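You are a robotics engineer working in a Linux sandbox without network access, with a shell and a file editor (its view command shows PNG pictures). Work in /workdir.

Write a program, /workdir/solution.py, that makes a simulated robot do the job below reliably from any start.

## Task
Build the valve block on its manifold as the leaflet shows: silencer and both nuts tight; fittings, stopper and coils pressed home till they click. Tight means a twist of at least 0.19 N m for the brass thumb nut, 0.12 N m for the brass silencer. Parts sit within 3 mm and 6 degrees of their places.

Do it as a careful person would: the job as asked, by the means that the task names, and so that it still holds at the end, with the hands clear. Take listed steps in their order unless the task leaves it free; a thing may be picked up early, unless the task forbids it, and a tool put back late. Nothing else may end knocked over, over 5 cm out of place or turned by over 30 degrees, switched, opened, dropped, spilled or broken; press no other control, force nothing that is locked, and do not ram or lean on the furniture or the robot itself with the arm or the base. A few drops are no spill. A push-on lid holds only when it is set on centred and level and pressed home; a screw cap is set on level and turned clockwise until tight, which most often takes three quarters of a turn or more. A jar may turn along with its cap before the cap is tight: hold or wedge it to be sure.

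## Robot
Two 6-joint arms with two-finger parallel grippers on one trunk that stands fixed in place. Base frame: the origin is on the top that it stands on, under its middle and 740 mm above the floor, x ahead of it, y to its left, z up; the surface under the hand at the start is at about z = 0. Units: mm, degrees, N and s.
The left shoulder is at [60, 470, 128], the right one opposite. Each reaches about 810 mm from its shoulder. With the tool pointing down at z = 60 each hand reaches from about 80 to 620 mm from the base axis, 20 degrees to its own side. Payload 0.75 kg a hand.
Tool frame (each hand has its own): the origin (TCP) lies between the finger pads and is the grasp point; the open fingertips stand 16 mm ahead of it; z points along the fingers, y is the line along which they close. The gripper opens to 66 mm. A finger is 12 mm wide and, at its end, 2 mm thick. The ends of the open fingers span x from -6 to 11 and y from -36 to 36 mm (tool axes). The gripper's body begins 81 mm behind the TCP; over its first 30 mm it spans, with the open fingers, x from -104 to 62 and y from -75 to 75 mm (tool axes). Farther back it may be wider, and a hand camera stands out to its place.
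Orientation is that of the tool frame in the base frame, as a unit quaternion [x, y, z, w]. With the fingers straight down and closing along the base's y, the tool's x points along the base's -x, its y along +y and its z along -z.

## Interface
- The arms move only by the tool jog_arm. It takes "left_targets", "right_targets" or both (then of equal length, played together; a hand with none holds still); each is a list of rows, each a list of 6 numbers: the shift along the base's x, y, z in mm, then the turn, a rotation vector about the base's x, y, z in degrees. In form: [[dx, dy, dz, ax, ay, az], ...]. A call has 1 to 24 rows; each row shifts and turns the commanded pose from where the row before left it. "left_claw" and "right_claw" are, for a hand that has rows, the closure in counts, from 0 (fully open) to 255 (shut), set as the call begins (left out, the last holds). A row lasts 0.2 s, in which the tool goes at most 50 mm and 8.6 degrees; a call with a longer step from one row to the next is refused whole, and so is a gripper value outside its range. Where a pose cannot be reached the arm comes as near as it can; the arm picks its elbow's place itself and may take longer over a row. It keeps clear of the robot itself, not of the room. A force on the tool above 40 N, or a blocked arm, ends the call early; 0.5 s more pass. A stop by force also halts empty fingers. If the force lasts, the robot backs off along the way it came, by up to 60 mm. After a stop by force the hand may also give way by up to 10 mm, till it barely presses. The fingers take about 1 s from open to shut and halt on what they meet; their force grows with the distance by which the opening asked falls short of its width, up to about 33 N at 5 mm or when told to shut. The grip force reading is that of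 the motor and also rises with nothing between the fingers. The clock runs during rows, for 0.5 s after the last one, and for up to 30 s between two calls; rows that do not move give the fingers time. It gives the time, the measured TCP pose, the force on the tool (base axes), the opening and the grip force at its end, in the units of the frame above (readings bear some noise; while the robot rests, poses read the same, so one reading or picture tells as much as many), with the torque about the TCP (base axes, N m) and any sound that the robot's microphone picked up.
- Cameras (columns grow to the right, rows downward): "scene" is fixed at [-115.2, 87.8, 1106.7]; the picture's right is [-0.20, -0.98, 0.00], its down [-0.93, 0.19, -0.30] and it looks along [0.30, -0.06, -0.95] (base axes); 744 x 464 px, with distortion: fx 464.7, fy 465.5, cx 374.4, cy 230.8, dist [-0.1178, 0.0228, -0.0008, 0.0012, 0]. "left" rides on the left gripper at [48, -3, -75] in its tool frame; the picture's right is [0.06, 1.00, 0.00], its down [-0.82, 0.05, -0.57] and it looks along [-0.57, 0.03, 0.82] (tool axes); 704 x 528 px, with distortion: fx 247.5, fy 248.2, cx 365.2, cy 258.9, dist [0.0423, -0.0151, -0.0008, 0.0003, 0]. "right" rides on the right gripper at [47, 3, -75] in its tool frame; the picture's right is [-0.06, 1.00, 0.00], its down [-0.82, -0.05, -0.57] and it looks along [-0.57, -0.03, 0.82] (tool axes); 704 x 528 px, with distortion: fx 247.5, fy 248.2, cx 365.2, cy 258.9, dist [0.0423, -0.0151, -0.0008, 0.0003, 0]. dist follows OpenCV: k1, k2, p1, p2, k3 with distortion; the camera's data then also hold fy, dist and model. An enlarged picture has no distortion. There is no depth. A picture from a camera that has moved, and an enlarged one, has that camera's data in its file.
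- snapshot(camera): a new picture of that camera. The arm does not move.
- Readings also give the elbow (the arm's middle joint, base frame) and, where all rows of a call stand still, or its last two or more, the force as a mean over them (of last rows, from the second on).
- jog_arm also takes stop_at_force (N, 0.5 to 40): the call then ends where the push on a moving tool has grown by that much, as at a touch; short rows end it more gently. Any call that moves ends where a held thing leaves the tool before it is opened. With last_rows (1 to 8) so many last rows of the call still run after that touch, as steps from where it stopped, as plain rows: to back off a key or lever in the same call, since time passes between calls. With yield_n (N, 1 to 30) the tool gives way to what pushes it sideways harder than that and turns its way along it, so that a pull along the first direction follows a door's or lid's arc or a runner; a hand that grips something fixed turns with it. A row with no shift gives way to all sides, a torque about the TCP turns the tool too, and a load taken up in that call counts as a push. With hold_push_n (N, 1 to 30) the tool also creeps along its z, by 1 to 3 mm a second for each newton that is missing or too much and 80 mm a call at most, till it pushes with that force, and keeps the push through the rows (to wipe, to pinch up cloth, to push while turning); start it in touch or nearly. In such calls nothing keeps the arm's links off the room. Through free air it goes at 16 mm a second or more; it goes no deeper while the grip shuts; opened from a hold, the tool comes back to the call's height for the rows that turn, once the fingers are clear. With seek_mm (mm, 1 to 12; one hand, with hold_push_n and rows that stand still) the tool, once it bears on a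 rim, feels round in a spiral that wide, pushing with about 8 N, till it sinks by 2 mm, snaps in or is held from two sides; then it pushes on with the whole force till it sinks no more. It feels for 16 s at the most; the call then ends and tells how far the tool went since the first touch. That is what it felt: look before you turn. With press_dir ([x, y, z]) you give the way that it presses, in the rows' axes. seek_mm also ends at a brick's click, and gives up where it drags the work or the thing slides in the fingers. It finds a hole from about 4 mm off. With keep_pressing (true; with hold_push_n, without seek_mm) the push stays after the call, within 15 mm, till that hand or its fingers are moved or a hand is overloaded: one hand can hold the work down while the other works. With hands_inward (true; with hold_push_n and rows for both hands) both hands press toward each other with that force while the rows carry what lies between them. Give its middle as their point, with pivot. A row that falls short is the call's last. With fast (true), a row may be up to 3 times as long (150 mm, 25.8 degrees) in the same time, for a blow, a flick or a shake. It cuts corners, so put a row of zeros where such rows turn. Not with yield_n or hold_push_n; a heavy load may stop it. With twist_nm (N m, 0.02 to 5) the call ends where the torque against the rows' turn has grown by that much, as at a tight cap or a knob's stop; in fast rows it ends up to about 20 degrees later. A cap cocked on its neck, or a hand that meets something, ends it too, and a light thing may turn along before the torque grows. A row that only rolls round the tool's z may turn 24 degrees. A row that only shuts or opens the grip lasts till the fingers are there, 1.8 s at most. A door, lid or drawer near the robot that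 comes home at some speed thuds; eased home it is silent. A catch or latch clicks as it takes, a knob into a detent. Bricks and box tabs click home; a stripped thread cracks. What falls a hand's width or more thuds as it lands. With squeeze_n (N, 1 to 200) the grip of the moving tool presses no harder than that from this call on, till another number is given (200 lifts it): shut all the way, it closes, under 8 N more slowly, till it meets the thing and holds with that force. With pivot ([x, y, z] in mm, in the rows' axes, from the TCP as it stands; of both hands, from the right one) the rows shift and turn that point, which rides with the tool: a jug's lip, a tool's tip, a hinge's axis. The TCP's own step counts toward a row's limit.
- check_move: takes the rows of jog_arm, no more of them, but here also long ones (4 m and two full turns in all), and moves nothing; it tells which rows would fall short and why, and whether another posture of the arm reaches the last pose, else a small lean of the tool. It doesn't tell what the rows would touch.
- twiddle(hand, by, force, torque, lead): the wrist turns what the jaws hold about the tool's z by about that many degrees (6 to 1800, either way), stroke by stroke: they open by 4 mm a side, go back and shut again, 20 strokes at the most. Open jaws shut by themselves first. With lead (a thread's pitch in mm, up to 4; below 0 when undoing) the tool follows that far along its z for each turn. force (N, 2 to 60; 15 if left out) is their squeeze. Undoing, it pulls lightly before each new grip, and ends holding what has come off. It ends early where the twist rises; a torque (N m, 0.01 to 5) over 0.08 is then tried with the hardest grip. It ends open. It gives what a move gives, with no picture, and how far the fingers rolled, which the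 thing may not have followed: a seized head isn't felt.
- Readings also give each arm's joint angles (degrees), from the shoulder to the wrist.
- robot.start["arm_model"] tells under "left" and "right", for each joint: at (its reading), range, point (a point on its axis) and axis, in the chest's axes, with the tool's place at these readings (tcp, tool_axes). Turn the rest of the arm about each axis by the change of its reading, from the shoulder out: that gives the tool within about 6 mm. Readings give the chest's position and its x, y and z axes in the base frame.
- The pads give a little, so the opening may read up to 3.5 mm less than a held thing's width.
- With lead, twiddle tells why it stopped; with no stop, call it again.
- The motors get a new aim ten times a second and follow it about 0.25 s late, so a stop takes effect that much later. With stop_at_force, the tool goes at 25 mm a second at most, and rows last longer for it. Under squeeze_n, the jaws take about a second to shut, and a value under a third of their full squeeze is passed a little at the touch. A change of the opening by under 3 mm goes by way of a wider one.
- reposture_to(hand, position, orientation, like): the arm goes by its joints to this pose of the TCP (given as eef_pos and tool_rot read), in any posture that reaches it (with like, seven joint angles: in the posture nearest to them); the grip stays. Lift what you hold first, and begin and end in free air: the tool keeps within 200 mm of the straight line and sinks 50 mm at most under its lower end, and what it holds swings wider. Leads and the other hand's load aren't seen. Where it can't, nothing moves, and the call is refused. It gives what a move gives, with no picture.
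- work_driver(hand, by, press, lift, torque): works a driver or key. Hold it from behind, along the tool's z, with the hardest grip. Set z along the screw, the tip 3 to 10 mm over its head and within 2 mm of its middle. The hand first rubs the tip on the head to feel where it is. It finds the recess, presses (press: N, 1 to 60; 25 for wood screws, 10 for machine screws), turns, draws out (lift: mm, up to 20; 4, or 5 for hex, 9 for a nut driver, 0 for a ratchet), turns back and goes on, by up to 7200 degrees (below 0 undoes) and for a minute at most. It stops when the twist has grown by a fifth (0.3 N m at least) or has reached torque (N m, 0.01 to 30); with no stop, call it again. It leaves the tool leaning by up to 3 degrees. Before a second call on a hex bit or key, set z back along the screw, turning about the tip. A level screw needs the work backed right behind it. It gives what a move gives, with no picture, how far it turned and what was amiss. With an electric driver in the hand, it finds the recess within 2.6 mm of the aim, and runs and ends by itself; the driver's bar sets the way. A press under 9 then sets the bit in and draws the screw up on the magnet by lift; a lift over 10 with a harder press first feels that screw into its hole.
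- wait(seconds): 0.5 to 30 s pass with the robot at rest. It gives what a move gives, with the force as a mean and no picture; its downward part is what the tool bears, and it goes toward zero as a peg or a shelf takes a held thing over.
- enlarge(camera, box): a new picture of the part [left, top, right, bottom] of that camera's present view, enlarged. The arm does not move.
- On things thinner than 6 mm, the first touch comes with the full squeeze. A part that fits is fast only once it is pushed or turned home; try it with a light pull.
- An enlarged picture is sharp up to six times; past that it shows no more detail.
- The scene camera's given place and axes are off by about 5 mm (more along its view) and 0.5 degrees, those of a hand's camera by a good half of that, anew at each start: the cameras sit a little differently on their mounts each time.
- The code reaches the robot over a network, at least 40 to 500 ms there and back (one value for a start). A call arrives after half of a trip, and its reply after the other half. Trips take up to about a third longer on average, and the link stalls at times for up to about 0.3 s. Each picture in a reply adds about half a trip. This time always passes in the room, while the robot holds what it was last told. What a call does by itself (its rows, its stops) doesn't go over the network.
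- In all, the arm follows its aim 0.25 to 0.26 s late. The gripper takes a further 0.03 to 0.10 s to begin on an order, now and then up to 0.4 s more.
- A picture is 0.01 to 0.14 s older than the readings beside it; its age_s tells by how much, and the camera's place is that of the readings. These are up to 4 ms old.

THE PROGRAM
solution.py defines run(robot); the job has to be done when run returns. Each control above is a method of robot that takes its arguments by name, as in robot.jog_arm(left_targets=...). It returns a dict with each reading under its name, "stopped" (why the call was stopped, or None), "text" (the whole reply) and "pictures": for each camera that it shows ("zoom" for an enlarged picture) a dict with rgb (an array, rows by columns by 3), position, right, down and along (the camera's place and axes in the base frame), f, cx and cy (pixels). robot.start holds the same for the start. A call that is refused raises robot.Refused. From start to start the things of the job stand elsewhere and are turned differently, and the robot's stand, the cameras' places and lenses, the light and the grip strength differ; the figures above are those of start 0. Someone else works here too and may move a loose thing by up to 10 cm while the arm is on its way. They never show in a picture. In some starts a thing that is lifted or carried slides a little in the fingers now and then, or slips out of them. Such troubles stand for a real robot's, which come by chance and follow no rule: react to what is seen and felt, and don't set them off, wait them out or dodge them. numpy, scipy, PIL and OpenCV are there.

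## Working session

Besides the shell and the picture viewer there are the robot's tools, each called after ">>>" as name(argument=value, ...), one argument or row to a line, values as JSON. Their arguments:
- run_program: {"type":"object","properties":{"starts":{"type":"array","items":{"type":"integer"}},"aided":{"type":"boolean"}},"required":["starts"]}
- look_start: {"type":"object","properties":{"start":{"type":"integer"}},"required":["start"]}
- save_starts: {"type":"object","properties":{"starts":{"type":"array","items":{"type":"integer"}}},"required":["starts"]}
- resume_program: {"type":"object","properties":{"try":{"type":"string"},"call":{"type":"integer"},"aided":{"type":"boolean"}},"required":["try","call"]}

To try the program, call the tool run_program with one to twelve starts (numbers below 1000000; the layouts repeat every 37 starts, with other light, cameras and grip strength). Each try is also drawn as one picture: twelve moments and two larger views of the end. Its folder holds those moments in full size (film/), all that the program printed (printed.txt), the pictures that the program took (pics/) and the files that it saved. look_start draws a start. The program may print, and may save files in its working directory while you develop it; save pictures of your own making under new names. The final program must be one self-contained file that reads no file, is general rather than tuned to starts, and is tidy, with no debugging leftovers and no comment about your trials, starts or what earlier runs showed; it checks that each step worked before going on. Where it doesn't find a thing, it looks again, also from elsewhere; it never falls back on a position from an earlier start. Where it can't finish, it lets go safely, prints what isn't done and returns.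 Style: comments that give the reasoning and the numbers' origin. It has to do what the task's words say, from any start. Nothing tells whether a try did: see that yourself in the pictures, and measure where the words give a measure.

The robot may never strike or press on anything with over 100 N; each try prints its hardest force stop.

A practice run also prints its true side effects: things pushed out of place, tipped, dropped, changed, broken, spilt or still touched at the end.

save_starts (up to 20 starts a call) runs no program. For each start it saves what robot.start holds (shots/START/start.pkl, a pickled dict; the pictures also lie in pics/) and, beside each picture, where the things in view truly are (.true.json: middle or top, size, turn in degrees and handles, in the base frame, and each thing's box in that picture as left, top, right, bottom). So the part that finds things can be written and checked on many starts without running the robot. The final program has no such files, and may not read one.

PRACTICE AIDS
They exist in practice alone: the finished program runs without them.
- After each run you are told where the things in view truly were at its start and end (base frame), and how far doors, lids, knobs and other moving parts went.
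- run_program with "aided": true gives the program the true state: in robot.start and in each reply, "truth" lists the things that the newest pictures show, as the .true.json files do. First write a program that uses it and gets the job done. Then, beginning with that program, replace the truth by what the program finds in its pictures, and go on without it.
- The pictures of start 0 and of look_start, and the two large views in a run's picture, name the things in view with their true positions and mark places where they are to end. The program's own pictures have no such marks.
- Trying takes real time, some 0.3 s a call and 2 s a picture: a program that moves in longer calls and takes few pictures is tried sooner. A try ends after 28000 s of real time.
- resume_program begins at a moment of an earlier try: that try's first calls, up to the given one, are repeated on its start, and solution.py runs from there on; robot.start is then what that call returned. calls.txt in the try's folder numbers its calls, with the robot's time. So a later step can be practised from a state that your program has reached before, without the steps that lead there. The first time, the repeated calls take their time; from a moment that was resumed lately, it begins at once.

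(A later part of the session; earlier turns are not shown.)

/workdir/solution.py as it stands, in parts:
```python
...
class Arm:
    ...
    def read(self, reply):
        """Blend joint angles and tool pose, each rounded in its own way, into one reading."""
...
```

```bash
cd /workdir && cat src/h_feel.py; cat dev/full.py
```

```text
# ----------------------------------------------------------------------------------------------
# Feeling a part into its place
# ----------------------------------------------------------------------------------------------

SHOULDER = vec(0, 1, 0, 0, 0, 0)
PUSH = 8.0  # N; the joints' friction takes about three of them
GUESSES = np.stack(np.meshgrid(*[np.arange(-4, 4.01, 0.2)] * 2), -1).reshape(-1, 2)  # where a hole may truly be


def swept(a, b):
    """How surely a stroke from a to b falls into a hole at each of the guesses; chamfers catch from about 0.7 mm."""
    along = np.clip((GUESSES - a) @ (b - a) / max((b - a) @ (b - a), 1e-9), 0, 1)
    return np.exp(-((GUESSES - a - along[:, None] * (b - a)) ** 2).sum(1) / 0.7 ** 2)


class Probe:
    """Moves a frame that rides with the tool (hold) toward the pose goal, in touch with things.

    The big joints stick and then jump by millimetres. So the shoulder only bears down, and the
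    light wrist joints steer: a millimetre costs them just 0.3 degrees of lean.
    """

    def __init__(self, arm, hold, goal):
        self.arm, self.hold, self.goal = arm, hold, goal

    def pose(self):
        return self.arm.true_pose() @ self.hold

    def miss(self):
        return step_between(self.goal, self.pose())

    def jacobian(self):
        return self.arm.chain.jacobian(self.arm.q + self.arm.offset, self.pose()[:3, 3])

    def sidestep(self, shift, yaw=0.0):
        """The change of the joints for a level shift and a turn about the upright."""
        step, joints = np.zeros(6), [1, 3, 4, 5]
        step[joints] = np.linalg.solve(self.jacobian()[[0, 1, 2, 5]][:, joints], np.r_[shift, 0, yaw])
        return step

    def pushing(self, force):
        arm = self.arm
        return arm.rest_aim(arm.q) + arm.push_aim(arm.q + arm.offset, -EZ * force, self.pose()[:3, 3])

    def send(self, aims):
        if not self.arm.send(aims):
            raise Trouble("the %s arm was stopped: %s" % (self.arm.hand, self.arm.why))

    def push(self, force):
        self.send([self.pushing(force)] * 2)

    def go_over(self, height, pace):
        self.arm.line(shifted(self.goal @ inv(self.hold), EZ * height), pace)

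    def centre(self, height, within, yaw_within):
        """Steer so that landing at this height will hit the goal. A dying shake frees the wrist of its friction."""
        for _ in range(3):
            slope, miss = self.jacobian()[:3, 1], self.miss()
            shift = -miss[:2] - slope[:2] * (height - miss[2]) / slope[2]
            if norm(shift) < within and abs(miss[5]) < yaw_within:
                break
            step = self.sidestep(shift, -miss[5] * (yaw_within < 90)) * (1 - SHOULDER)
            aim, shake = self.arm.rest_aim(self.arm.q + step), np.where(step < 0, -1, 1) * vec(0, 0, 0, 0.25, 0.2, 0.3)
            self.send([aim + shake * size * (-1) ** k for k, size in enumerate(np.linspace(1.8, 0.5, 6))] + [aim])

    def land(self, height):
        """Lower the shoulder alone, as if to go 3.5 mm under this height."""
        way = (self.miss()[2] - height + 3.5) / -self.jacobian()[2, 1]
        aim = self.arm.rest_aim(self.arm.q) + SHOULDER * STICK
        self.send([aim + SHOULDER * way * share for share in (0, 0.33, 0.66, 1)])

    def wiggle(self, rock):
        """Push while the wrist goes round a shrinking circle and rocks about the upright by so many degrees.

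        A part that hangs on a rim, or has found one of its two pins, then slides down.
        """
        aim, turns = self.pushing(PUSH + 2), zip(np.linspace(0, 4 * np.pi, 11), np.linspace(1, 0.5, 11))
        self.send([aim + size * self.sidestep(3 * vec(np.cos(a), np.sin(a)), rock * np.sin(0.75 * a)) for a, size in turns] + [aim])

    def feel(self, caught, rock):
        """Drag the part to and fro until it sinks under the height caught; tell whether it did.

        Each stroke crosses the likeliest places not yet crossed. The aim runs ahead of the part
        on a leash, whose length adapts to the friction. A part that sinks a little or will not be
        dragged has snagged on something: more dragging would only jam it and tilt the hand.
        """
        spread = (GUESSES ** 2).sum(1) / 2
        belief = np.exp(-spread / 0.9 ** 2) + 0.1 * np.exp(-spread / 1.8 ** 2)  # the cameras' errors, mostly and at worst
        strokes = [length * vec(np.cos(a), np.sin(a)) for a in np.arange(32) * np.pi / 16 for length in (1.5, 2.5, 3.5)]
        leash, drift, snagged = 2.0, np.zeros(2), True
        self.push(PUSH)
        for _ in range(20):
            before = self.miss()
            here = before[:2]
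            if before[2] < caught or norm(here) > 6 or norm(before[3:5]) > 4:
                break
            if snagged:
                self.wiggle(rock)
                snagged = False
                self.arm.trace.append(self.miss()[:3])  # note
            else:
                stroke = max(strokes, key=lambda way: belief @ swept(here, here + way) / (3 + norm(way)))
                aim, step = self.pushing(PUSH), self.sidestep(stroke + unit(stroke) * leash + drift)
                self.send([aim + step * share for share in (0.5, 0.75, 1)])
                short = here + stroke - self.miss()[:2]
                leash, drift = np.clip(leash + 0.5 * short @ unit(stroke), 0.5, 4.5), np.clip(drift + 0.25 * short, -1.5, 1.5)
                belief *= 1 - 0.4 * swept(here, here + stroke)
                snagged = short @ unit(stroke) > 0.75 * norm(stroke)
                self.arm.trace.append((*(here + stroke), *self.miss()[:3]))  # note
            belief *= 1 - 0.8 * swept(here, self.miss()[:2])
            snagged = snagged or self.miss()[2] < before[2] - 0.5
        return self.miss()[2] < caught and norm(self.miss()[:2]) < 6

    def sink(self, height):
        """Go down to this height, upright again, wherever the hole has put the part."""
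        miss = self.miss()
        if miss[2] > height + 0.5:
            T = pose(self.goal[:3, 3] + (*miss[:2], height), rot(EZ * miss[5]) @ self.goal[:3, :3])
            self.arm.line(T @ inv(self.hold), 4)

    def press(self, forces, done):
        """Push ever harder until done(), or until the hand skids."""
        start = self.miss()
        for force in forces:
            if done() or norm((self.miss() - start)[:2]) > 3.5:
                break
            self.push(force)

    def relax(self):
        self.send([self.arm.rest_aim(self.arm.q)] * 2)


class Wrench:
    """Screws a part down with the fingers, by strokes of the wrist that begin at the pose home.

    Under the full grip the fingers slip on a tight part at 0.2 to 0.4 N m, which is over what is
    asked and does the thread no harm. But a long or quick slip walks the hand off the part.
    """

    def __init__(self, arm, home, stroke, width, opening):
        self.arm, self.home, self.stroke, self.width, self.opening = arm, home, stroke, width, opening
        self.used, self.anchor = 0.0, None  # the degrees rolled since the fingers shut, and where they did
        self.idle = []  # the twists that the joint's friction alone has shown

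    def walked(self):
        return norm((self.arm.true_pose()[:3, 3] - self.anchor)[:2])

    def let_go(self):
        self.arm.grip(self.opening)
        back = (self.home - self.arm.true_pose())[:3, 3]
        if norm(back) > 2:
            self.arm.line(shifted(self.arm.true_pose(), back), 3)

    def take(self):
        """Begin a stroke. The open hand rolls a little too far back, and shows its friction as it comes forward."""
        if self.used:
            self.let_go()
        count = int(self.used / 22) + 2
        self.idle.append(self.arm.roll([-(self.used + 4) / count] * count + [2, 2]))
        self.arm.grip(0)
        self.used, self.anchor = 0.0, self.arm.true_pose()[:3, 3]
        if not -4.5 < self.arm.opening - self.width < 2.5:
            raise Trouble("the fingers shut to %.0f mm on a part %.0f mm wide" % (self.arm.opening, self.width))

    def turn(self, by, pace):
        """Roll on by up to so many degrees, pace a row. Gives how far it was, and the twist on the part."""
        if not self.idle or self.stroke - self.used < min(by, 8):
            self.take()
        by = min(by, self.stroke - self.used)
        count = int(np.ceil(by / pace))
        self.used += by
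        return by, self.arm.roll([by / count] * count) - np.mean(self.idle[-8:])

    def slip(self):
        """The most twist that a new grip gives. It peaks once a facet, every 30 degrees; a reading has 0.03 N m of noise."""
        self.take()
        twists = []
        while len(twists) < 2 or len(twists) < 8 and self.walked() < 4:
            twists.append(self.turn(4, 2)[1])
        return np.convolve(twists, (0.5, 0.5), "valid").max()

    def screw(self, height, thread):
        """Run a part down from about this height and tighten it. Gives the twist that it took, or None if it never stopped."""
        while height > -2.5:  # the height is seen to about 1 mm
            by, twist = self.turn(*((90, 18) if height > 2.2 else (24, 6)))
            height -= by / 360 * thread.pitch
            self.arm.trace.append(round(twist, 2))  # note
            if twist > 0.12 or self.walked() > 3:
                twists = [self.slip()]
                while max(twists) > 0.12 and len(twists) < (3 if max(twists) > thread.twist + 0.08 else 7):
                    twists.append(self.slip())
                self.arm.trace.append(np.round([height, *twists], 2))  # note
                if sum(twist > 0.12 for twist in twists) > 1:
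                    return np.mean(sorted(twists)[-2:])
                height -= 30 * len(twists) / 360 * thread.pitch
        return None
import traceback
_run=run;_init=Job.__init__;JOBS=[]
def _keep(self,robot): _init(self,robot);JOBS.append(self)
Job.__init__=_keep
_fill=Job.fill
def _fill2(self,seat):
    dump_cal(self.cell);dump_cal(self.cell,'state_%d.pkl'%(len(self.cell.robot.log)-1));self.cell.robot.save();_fill(self,seat)
Job.fill=_fill2
_print=print
def print(*a,**k):
    if k or a[0].startswith(('Stopped','The ','Not done')): _print(*a,**k)
def run(robot):
    robot=Log(robot)
    try: _run(robot)
    except Exception: traceback.print_exc(file=NOTES);NOTES.flush();_print('CRASH')
    finally:
        robot.save()
        if JOBS and JOBS[0].cell.manifold: dump_cal(JOBS[0].cell)
```

```bash
cd /workdir && cat src/i_job.py
```

```text
# ----------------------------------------------------------------------------------------------
# The job
# ----------------------------------------------------------------------------------------------

class Seat:
    """A part's place on the manifold.

    The part meets its hole or its pins entry mm over that place, and is surely in once it is lower
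    than caught. There it either slides home, or clicks, or is screwed. base is the seat under it,
    where the part goes on to another part and not on to the manifold.
    """

    def __init__(self, name, kind, at, entry, caught=None, clicks=False, thread=None, base=None):
        self.name, self.kind, self.T, self.entry, self.caught = name, kind, pose(at), entry, caught or entry - 4.5
        self.clicks, self.thread, self.base = clicks, thread, base
        self.part, self.fast, self.done, self.doubt = None, not (clicks or thread), False, None

    def height(self):
        """How far over its place the part was last seen."""
        return self.part.T[2, 3] - DECK - self.T[2, 3]

    def holds(self, miss, slack):
        """Whether a part that is seen so far from its place (shift and turn) is in its hole or on its pins."""
        yaw = 180 if self.kind.round else 1.0 if self.kind is STRAP else 3.5
        return (-4 - slack < miss[2] < self.caught + 1 and norm(miss[:2]) < 2.5 + slack
                and norm(miss[3:5]) < (2.5 if self.kind is STRAP else 4.5) + slack and abs(miss[5]) < yaw + slack / 4)


class Thread:
    """pitch in mm, the twist that counts as tight in N m, and the height for the fingertips over the seat."""

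    def __init__(self, pitch, twist, tips):
        self.pitch, self.twist, self.tips = pitch, twist, tips


def leaflet_steps():
    """The seats in the leaflet's order; stations are counted from the left.

    The silencer's thread begins 4 mm down its hole. The strap's middle sinks half way if only one end is on its stud.
    """
    stations = list(enumerate(STATIONS, 1))
    valves = [Seat(kind.name, kind, (0, y, 8), 8) for kind, y in zip(VALVES, STATIONS)]
    return [Seat("silencer", SILENCER, (FRONT, EXHAUST, -8), 8, 5.7, thread=Thread(1.25, 0.12, 13.0)),
            *[Seat("fitting %d" % k, FITTING, (FRONT, y, -10), 10, clicks=True) for k, y in stations[:3]],
            Seat("stopper", STOPPER, (FRONT, STATIONS[3], -10), 10, clicks=True),
            *[Seat("seal %d" % k, SEAL, (0, y, 0), 16) for k, y in stations],
            *valves,
            Seat("strap", STRAP, (POSTS[0][0], 0, 36), 24, 9),
            *[Seat(side + " nut", NUT, (x, y, 46), 14, thread=Thread(1.0, 0.19, 8.5)) for side, (x, y) in zip(("left", "right"), POSTS)],
            *[Seat("coil %d" % k, COIL, (STEM, y, 36), 18, clicks=True, base=valves[k - 1]) for k, y in stations[:3]]]


def clicked(arm):
    """Whether the last thing heard was a snap; a part that comes out again pops."""
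    return arm.sounds.rfind("snap") > arm.sounds.rfind("pop")


class Job:
    def __init__(self, robot):
        self.seats = leaflet_steps()
        stock = collections.Counter([RACK] + [seat.kind for seat in self.seats])
        self.cell = Cell(robot)
        self.finder, self.planner = Finder(self.cell, stock), Planner(self.cell)
        self.busy = None  # the hold that is being tried

    def place_of(self, seat):
        return self.cell.manifold.T @ seat.T

    def bodies_near(self, point, but):
        return bodies_of([thing for thing in self.finder.standing() if thing not in but and norm(thing.middle() - point) < 200])

    def over(self, arm, tool, height):
        self.cell.travel(arm, arm.joints_for(shifted(tool, EZ * height)))

    # Taking and leaving

    def pick(self, part, hold):
        arm, cell, self.busy = hold.arm, self.cell, hold
        arm.set_claw(OPEN)
        self.over(arm, hold.tool, HOVER)
        self.finder.pinpoint(arm, part)
        T = min(stances(part.kind, part.T), key=lambda stance: norm(change_between(hold.T, stance)[3:]))
        tool, change = T @ hold.grasp.G, change_between(hold.T, T)
        if (norm(change[:3]) > 10 or norm(change[3:]) > 12 or arm.margin(arm.joints_for(tool)) < 0
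                or cell.room(part, T).clearance(tool, hold.opening, cap=2.0, floor=-20.0) < 0.5):
            raise Changed("the %s does not lie as it seemed to" % part.name)
        tool = shifted(tool, EZ * max(0, 0.5 + part.shape.bottom(T) - lowest_of(fingers_at(tool, hold.opening))))
        arm.set_claw(hold.opening)
        arm.line(shifted(tool, EZ * 10), 14)
        arm.line(tool, 4)
        miss = change_between(tool, arm.true_pose())
        if norm(miss[:3]) > 5:
            raise Trouble("the fingers stopped %.0f mm from their place at the %s" % (norm(miss[:3]), part.name))
        arm.grip(0)
        cell.note("gripped", part.name, miss[:3], arm.opening, arm.reply[arm.hand + "_grip_force"])
        if not -4.5 < arm.opening - hold.grasp.width < 2.5:  # the pads give by up to 3.5 mm
            raise Trouble("the fingers shut to %.0f mm on the %s" % (arm.opening, part.name))
        place = inv(arm.true_pose()) @ T
        arm.held, arm.width = part, hold.grasp.width
        arm.hold = shifted(place, -EY * (place @ hold.grasp.G)[1, 3])  # shutting fingers centre it
        arm.rise(HOVER)

    def look_in_hand(self, arm, beside=()):
        """Measure how the part sits in the fingers. Gives the view, and whether it sits as was thought."""
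        part = arm.held
        view = self.cell.look(arm, np.vstack([*beside, around(carry(arm.true_pose() @ arm.hold, part.shape.middle), part.shape.radius + 8)]))
        tool, pads = arm.true_pose(), inv(arm.hold) @ pose((0, 0, 10))
        # Between flat pads a part can slide along them and swivel about the closing axis, and little else.
        fit = fit_near_or_far(view, part.shape, [tool @ arm.hold], (1.2, 1, 1.2, 1, 3, 1.5), (4, 1, 4, 1.5, 10, 2),
                              blockers=self.bodies_near(tool[:3, 3], [part]), pivot=pads)
        self.cell.note("in hand", part.name, fit.support, fit.count, change_between(tool @ arm.hold @ pads, fit.T @ pads), arm.opening)
        if fit.support < 0.35:
            return view, False
        if part.kind is STRAP:  # one end shows, aslant: only its width in an enlarged picture tells how far off it is
            end = carry(fit.T, EZ * 10 - EY * 103 * np.sign(arm.hold[0, 1]))
            closer = Fit(self.cell.look(arm, around(end, 13)), part.shape, fit.T, (1.5, 0.3, 0.4, 0.2, 0.5, 0.3), pivot=pads)
            self.cell.note("far end", closer.support, closer.count, change_between(fit.T @ pads, closer.T @ pads))
            fit = closer if closer.support > 0.7 else fit
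        change = change_between(arm.hold, inv(tool) @ fit.T)
        arm.hold = inv(tool) @ fit.T
        return view, norm(change[:3]) < 4 and norm(change[3:]) < 5

    def release(self, probe, opening):
        arm = probe.arm
        probe.relax()
        arm.held.T, arm.held = probe.pose(), None
        arm.grip(opening)
        arm.rise(HOVER)
        arm.grip(OPEN)

    def set_down(self, hold):
        """Stand the held part on the table, after a look that the spot is still bare."""
        arm, self.busy = hold.arm, hold
        for _ in range(3):
            self.over(arm, hold.T @ inv(arm.hold), HOVER)
            self.look_in_hand(arm)
            self.finder.observe(arm)
            tool = hold.T @ inv(arm.hold)
            if (arm.margin(arm.joints_for(tool)) > 0
                    and self.cell.room(arm.held).clearance(tool, hold.opening, arm.load(np.eye(4)), 2.0, -20.0) > 1):
                break
            hold = self.planner.spot_for(arm, hold.T[:3, 3])
        else:
            raise Trouble("no bare spot was found for the %s" % arm.held.name)
        probe, part = Probe(arm, arm.hold, hold.T), arm.held
        probe.go_over(10, 14)
        probe.go_over(3, 4)
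        probe.land(0)
        probe.push(6)
        self.cell.note("set down", part.name, probe.miss())
        self.release(probe, hold.opening)
        part.T = shifted(hold.T, (part.T - hold.T)[:3, 3] * (1, 1, 0))

    # Seating

    def sight(self, view, seat, beside):
        """The seat's pose as this view shows it, so that the arm's own errors cancel."""
        base = seat.base.part if seat.base else self.cell.manifold
        S = self.place_of(seat)
        blockers = self.bodies_near(S[:3, 3], [base, seat.part]) + beside
        fit = Fit(view, base.shape if seat.base else MANIFOLD_MARKS, base.T, (1.5, 1.5, 1.5, 0.3, 0.3, 0.3), blockers, inv(base.T) @ S)
        self.cell.note("sight", fit.support, fit.count, change_between(S, fit.T @ inv(base.T) @ S))
        return fit.T @ inv(base.T) @ S if fit.support > 0.4 else S

    def insert(self, hold, seat):
        """Feel the held part into its seat, take it as far down as it goes, and let go of it."""
        arm, part, S, self.busy = hold.arm, hold.arm.held, self.place_of(seat), hold
        for _ in range(5):
            self.over(arm, hold.T @ inv(arm.hold), seat.entry + 25)
            view, steady = self.look_in_hand(arm, [around(S[:3, 3] + EZ * seat.entry, 40)])
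            if not steady:
                hold = self.planner.at_seat(seat, part, **self.planner.as_held(arm)).best(0)
                if not hold:
                    raise Changed("the %s has slid too far in the fingers" % part.name)
                continue
            probe = Probe(arm, arm.hold, self.sight(view, seat, arm.load(arm.true_pose())) @ inv(S) @ hold.T)
            arm.sounds = ""
            if self.enter(probe, seat):
                break
            probe.relax()
            arm.rise(seat.entry + 25 - probe.miss()[2])
        else:
            raise Trouble("the %s did not go in" % part.name)
        if seat.clicks:
            probe.press((8, 8, 11, 14, 18), lambda: clicked(arm))
        elif seat.thread:
            probe.push(PUSH)
        self.cell.note("pressed", probe.miss(), arm.sounds)
        part.seat, seat.part = seat, part
        self.release(probe, hold.opening)
        seat.fast = clicked(arm) if seat.clicks else not seat.thread

    def enter(self, probe, seat):
        """One attempt at finding the seat; tells whether the part is in."""
        # Holes 40 mm apart allow over a degree of yaw; those of the strap, 200 mm apart, a quarter of one.
        within = (0.4, 0.15) if seat.kind is STRAP else (0.6, 180 if seat.kind.round else 0.5)
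        probe.go_over(seat.entry + 4, 8)
        probe.centre(seat.entry, *within)
        self.cell.note("centred", probe.miss())
        probe.land(seat.entry)
        probe.arm.trace = [probe.miss()[:3]]  # note
        found = probe.feel(seat.caught, 0 if seat.kind.round else 2)
        self.cell.note("felt", found, probe.miss(), "tool", probe.arm.true_pose()[:3, :3].T @ (probe.miss()[:3] * (1, 1, 0)), len(probe.arm.trace) - 1, *[vec(*t).round(1) for t in probe.arm.trace])
        if found and not seat.thread:
            probe.sink(3.0 if seat.clicks else 1.5)
            self.cell.note("sunk", probe.miss())
        if found and not clicked(probe.arm):  # the hand also sinks where the part only swivels in the fingers
            self.look_in_hand(probe.arm)
            probe.hold = probe.arm.hold
            self.cell.note("before release", probe.miss())
            found = seat.holds(probe.miss(), 1.0)
        return found

    def height_in(self, arm, seat):
        """How far over its seat a part is seen from where the hand is; None if it is not seen to be in."""
        part, S = seat.part, self.place_of(seat)
        view = self.cell.look(arm, around(S[:3, 3] + EZ * seat.entry / 2, max(45, part.shape.radius + 10)))
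        seen = self.sight(view, seat, [(solid, shifted(S, EZ * height)) for solid in part.shape.solids for height in (0, seat.entry)])
        others, yaw = self.bodies_near(S[:3, 3], [part]), 0.01 if part.kind.round else 1.0
        fit = fit_near_or_far(view, part.shape, [shifted(seen, EZ * height) for height in np.arange(0, seat.entry + 1, 4)],
                              (0.8, 0.8, 2, 1.5, 1.5, yaw), (4, 4, 6, 7, 7, 5 * yaw), blockers=others, pivot=np.eye(4), grow=-0.5)
        miss, foreign = change_between(seen, fit.T), self.finder.tints(arm, view).foreign(part.shape, fit.T, others)
        self.cell.note("height", seat.name, fit.support, fit.count, foreign, miss)
        plain = fit.support > 0.55 and foreign < 0.25
        part.fitted = S @ inv(seen) @ fit.T if plain else None
        if plain and seat.holds(miss, 0.0):
            part.T, part.error = shifted(S, EZ * max(miss[2], 0)), fit.T[:3, 3] - S[:3, 3] - EZ * max(miss[2], 0)
            return miss[2]
        part.error = seen[:3, 3] - S[:3, 3]
        return None

    def inspect(self, seat, arm):
        """How far over its seat a part is, looking from elsewhere if need be. One that is not in counts as loose again."""
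        part, target, fitted = seat.part, self.place_of(seat)[:3, 3] + EZ * seat.entry, None
        arm = arm or min(self.cell.arms, key=lambda arm: norm(arm.true_pose()[:3, 3] - target))
        for attitude in (None, (0, 10), (60, 0), (-60, 0), (0, 35)):
            if attitude or norm(arm.true_pose()[:3, 3] - target) > 130:
                goal = self.cell.viewpoint(arm, target, 110 + part.shape.radius, *(attitude or (0, 0)))
                if goal is None:
                    continue
                self.cell.travel(arm, goal)
            height = self.height_in(arm, seat)
            if height is not None:
                return height
            if fitted is not None and part.fitted is not None and norm(change_between(fitted, part.fitted)[:3]) < 3:
                break  # two views agree that it is askew
            fitted = fitted if part.fitted is None else part.fitted
        part.seat = seat.part = None
        if fitted is None:
            self.finder.lose(part)
        else:
            part.T = fitted
        raise Trouble("the %s is not in its seat" % part.name)

    def press_home(self, seat):
        """Push on a part's top with the tips of the shut fingers."""
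        top = seat.kind.shape.top()
        pokes = [Grasp(pose(EZ * top - R[:, 2] * TIP, R), 0.0) for R in [rot(EY * lean) @ DOWN for lean in range(-30, 31, 5)]]
        holds = self.planner.at_seat(seat, seat.part, grasps=pokes)
        hold = self.busy = min(filter(None, map(holds.best, range(holds.bound.size))), key=lambda hold: hold.cost, default=None)
        if not hold:
            raise Trouble("no hand can press on the %s" % seat.name)
        arm = hold.arm
        self.over(arm, hold.tool, seat.entry + 25)
        self.height_in(arm, seat)
        height = seat.height()
        probe = Probe(arm, inv(hold.grasp.G), shifted(hold.T, seat.part.error))
        arm.grip(0)
        arm.sounds = ""
        probe.go_over(height + 3, 8)
        probe.centre(height, 1.0, 180)
        probe.land(height)
        probe.press((8, 11, 14, 18, 23, 28) if seat.clicks else (8, 8, 11, 11), lambda: clicked(arm))
        self.cell.note("poked", probe.miss(), arm.sounds)
        # A part that takes 28 N at its full depth had clicked before, though it was not heard.
        seat.fast = seat.fast or clicked(arm) or height < 0.8
        probe.relax()
        arm.rise(HOVER)
        arm.grip(OPEN)
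        return arm

    def longest_stroke(self, seat, opening):
        """The upright hold from which a hand can roll farthest round a part, and how far that is."""
        room, rolls, best = self.cell.room(seat.part), np.arange(-164, 165, 4), (0, 0, None)
        grasp, S = Grasp(pose(EZ * (seat.thread.tips + TIP), DOWN), opening), self.place_of(seat)
        for arm in self.cell.arms:
            low, high = (arm.joints_for(shifted(S @ grasp.G, EZ * rise)) * vec(1, 1, 1, 1, 1, 0) for rise in (0, seat.kind.shape.height))
            margin = min(arm.margin(low), arm.margin(high), 20)
            if margin > -0.99:
                tools = [arm.true_pose(low + vec(0, 0, 0, 0, 0, roll)) for roll in rolls]
                for free, run in itertools.groupby(tools, lambda tool: room.clearance(tool, opening, cap=3.0) > 2.5):
                    run = list(run)
                    stroke = 4 * (len(run) - 2)  # the first step is kept for the wrist's run-up
                    if free and stroke > 0 and stroke + margin > best[0]:
                        best = (stroke + margin, stroke, Hold(arm, grasp, run[1] @ inv(grasp.G), opening, 0))
        if best[1] < 20:
            raise Trouble("no hand has room to turn the %s" % seat.name)
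        return best[2], best[1]

    def tighten(self, seat):
        width = seat.kind.grips[0][1]
        hold, stroke = self.longest_stroke(seat, width + 8)
        arm, self.busy = hold.arm, hold
        arm.set_claw(OPEN)
        self.over(arm, hold.tool, seat.kind.shape.height)
        self.height_in(arm, seat)
        wrench = Wrench(arm, shifted(hold.tool, seat.part.error), stroke, width, hold.opening)
        arm.set_claw(hold.opening)
        arm.line(shifted(wrench.home, EZ * 10), 10)
        arm.line(wrench.home, 4)
        arm.trace = []  # note
        twist = wrench.screw(seat.height(), seat.thread)
        self.cell.note("twists", arm.hand, stroke, np.round(wrench.idle, 2), vec(wrench.walked()), *arm.trace)
        seat.fast = twist is not None
        seat.doubt = "the fingers slipped at %.2f N m" % twist if seat.fast and twist < seat.thread.twist else None
        wrench.let_go()
        arm.rise(HOVER)
        arm.grip(OPEN)
        return arm

    def finish(self, seat, arm):
        """See that a part in its seat is right down and fast, and work at it until it is.

        Its height is seen to about 1 mm, so the task's 3 mm are not used up before pressing has been tried.
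        """
        for allowed in (1.8, 2.2, 2.6, 2.6):
            if self.inspect(seat, arm) < allowed and seat.fast:
                seat.part.T, seat.done = self.place_of(seat), True
                return
            arm = self.tighten(seat) if seat.thread else self.press_home(seat)
        raise Trouble("the %s does not go home" % seat.name)

    # The whole

    def fetch(self, seat):
        """Bring a part one move nearer to this seat. Gives the arm that did."""
        finder = self.finder
        finder.search([seat.kind], 6 if finder.loose(seat.kind) else 24)
        parts = finder.loose(seat.kind)
        if not parts:
            raise Trouble("no %s was found" % seat.kind.name)
        on_top = [part for part in parts if part.middle()[2] > DECK + 3 and norm(part.middle() - self.cell.manifold.middle()) < 140]
        try:
            move = self.planner.plan(on_top or parts, seat)
        except Trouble:  # they may lie otherwise than was thought
            for part in on_top or parts:
                finder.forget(part)
            raise
        self.cell.note("==", seat.name, move.part.name, move.part.T, move.take.arm.hand, "lean", move.take.grasp.lean, "w", move.take.grasp.width, "cost", move.cost, "home" if move.home else move.leave.T)
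        self.pick(move.part, move.take)
        if move.home:
            self.insert(move.leave, seat)
        else:
            self.set_down(move.leave)
        return move.take.arm

    def recover(self, trouble):
        """After trouble, leave the hands empty, open and clear of the work."""
        hold, self.busy = self.busy, None
        if not hold:
            return
        arm = hold.arm
        if not isinstance(trouble, (Changed, Dropped)):
            self.planner.failed[arm].append(hold.tool)
        for _ in range(3):
            try:
                if arm.held and arm.opening < 4:
                    part, arm.held = arm.held, None
                    part.T = arm.true_pose() @ arm.hold
                    self.finder.lose(part)
                if arm.held:
                    arm.rise(30)
                    self.set_down(self.planner.spot_for(arm, arm.true_pose()[:3, 3]))
                else:
                    arm.grip(max(arm.opening, min(hold.opening, arm.opening + 8)))
                    arm.rise(HOVER)
                    arm.grip(OPEN)
                return
            except Trouble as further:
                trouble = further
                self.cell.note("TROUBLE again", trouble)
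        raise trouble

    def fill(self, seat):
        for _ in range(12):
            try:
                arm = None if seat.part else self.fetch(seat)
                if seat.part:
                    self.finish(seat, arm)
                self.busy = None
                if seat.done:
                    return
            except Trouble as trouble:
                print("%s: %s" % (seat.name, trouble))
                self.cell.note("TROUBLE", trouble)
                self.recover(trouble)
        raise Trouble("the %s could not be fitted" % seat.name)

    def work(self):
        self.cell.calibrate()
        self.finder.search(list(self.finder.stock), 14)
        for seat in self.seats:
            self.fill(seat)

    def stand_back(self):
        for arm in self.cell.arms:
            self.cell.park(arm)


def run(robot):
    job = Job(robot)
    for step in (job.work, job.stand_back):
        try:
            step()
        except (Trouble, robot.Refused) as trouble:
            print("Stopped: %s." % trouble)
    for seat in job.seats:
        if seat.doubt:
            print("The %s may not be tight: %s." % (seat.name, seat.doubt))
    left = [seat.name for seat in job.seats if not seat.done]
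    print("Not done: %s." % ", ".join(left) if left else "The valve block is built.")
```

```bash
cd /workdir && cp -r src bak/src_026 && cat tools/build.py && python3 tools/build.py dev/full.py && python3 -c "import ast;ast.parse(open('solution.py').read())" && wc -l solution.py && cat dev/sum.sh dev/nf.sh
```

```text
import glob,sys,re
src=''.join(open(f).read() for f in sorted(glob.glob('/workdir/src/*.py')))
open('/workdir/dev/lib.py','w').write(src)
if len(sys.argv)>1 and sys.argv[1]=='final':
    out=''.join(l for l in src.splitlines(True) if not l.rstrip().endswith('# note') and not re.match(r'\s*(self\.)?(cell\.)?note\(',l))
    compile(out,'s','exec');open('/workdir/solution.py','w').write(out)
elif len(sys.argv)>1: open('/workdir/solution.py','w').write(src+'\n\n'+open('/workdir/dev/devtools.py').read()+'\n\n'+open(sys.argv[1]).read())
2456 solution.py
#!/bin/bash
# sum.sh run: the moves and troubles
grep -h " == \|TROUBLE\|Traceback\|Error" /workdir/runs/$1/notes.txt | sed 's/ cpu[0-9]*//; s/\.00//g' | cut -c1-${2:-150}
#!/bin/bash
f () 
{ 
    awk -v a=$2 -v b=$3 '{c=substr($1,2)+0} c>=a&&c<=b' ../runs/$1/notes.txt | grep -v " try \|blob" | sed 's/ t[0-9]* cpu[0-9]*//; s/  */ /g' | cut -c1-170;
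    echo
}
f "$@"
```

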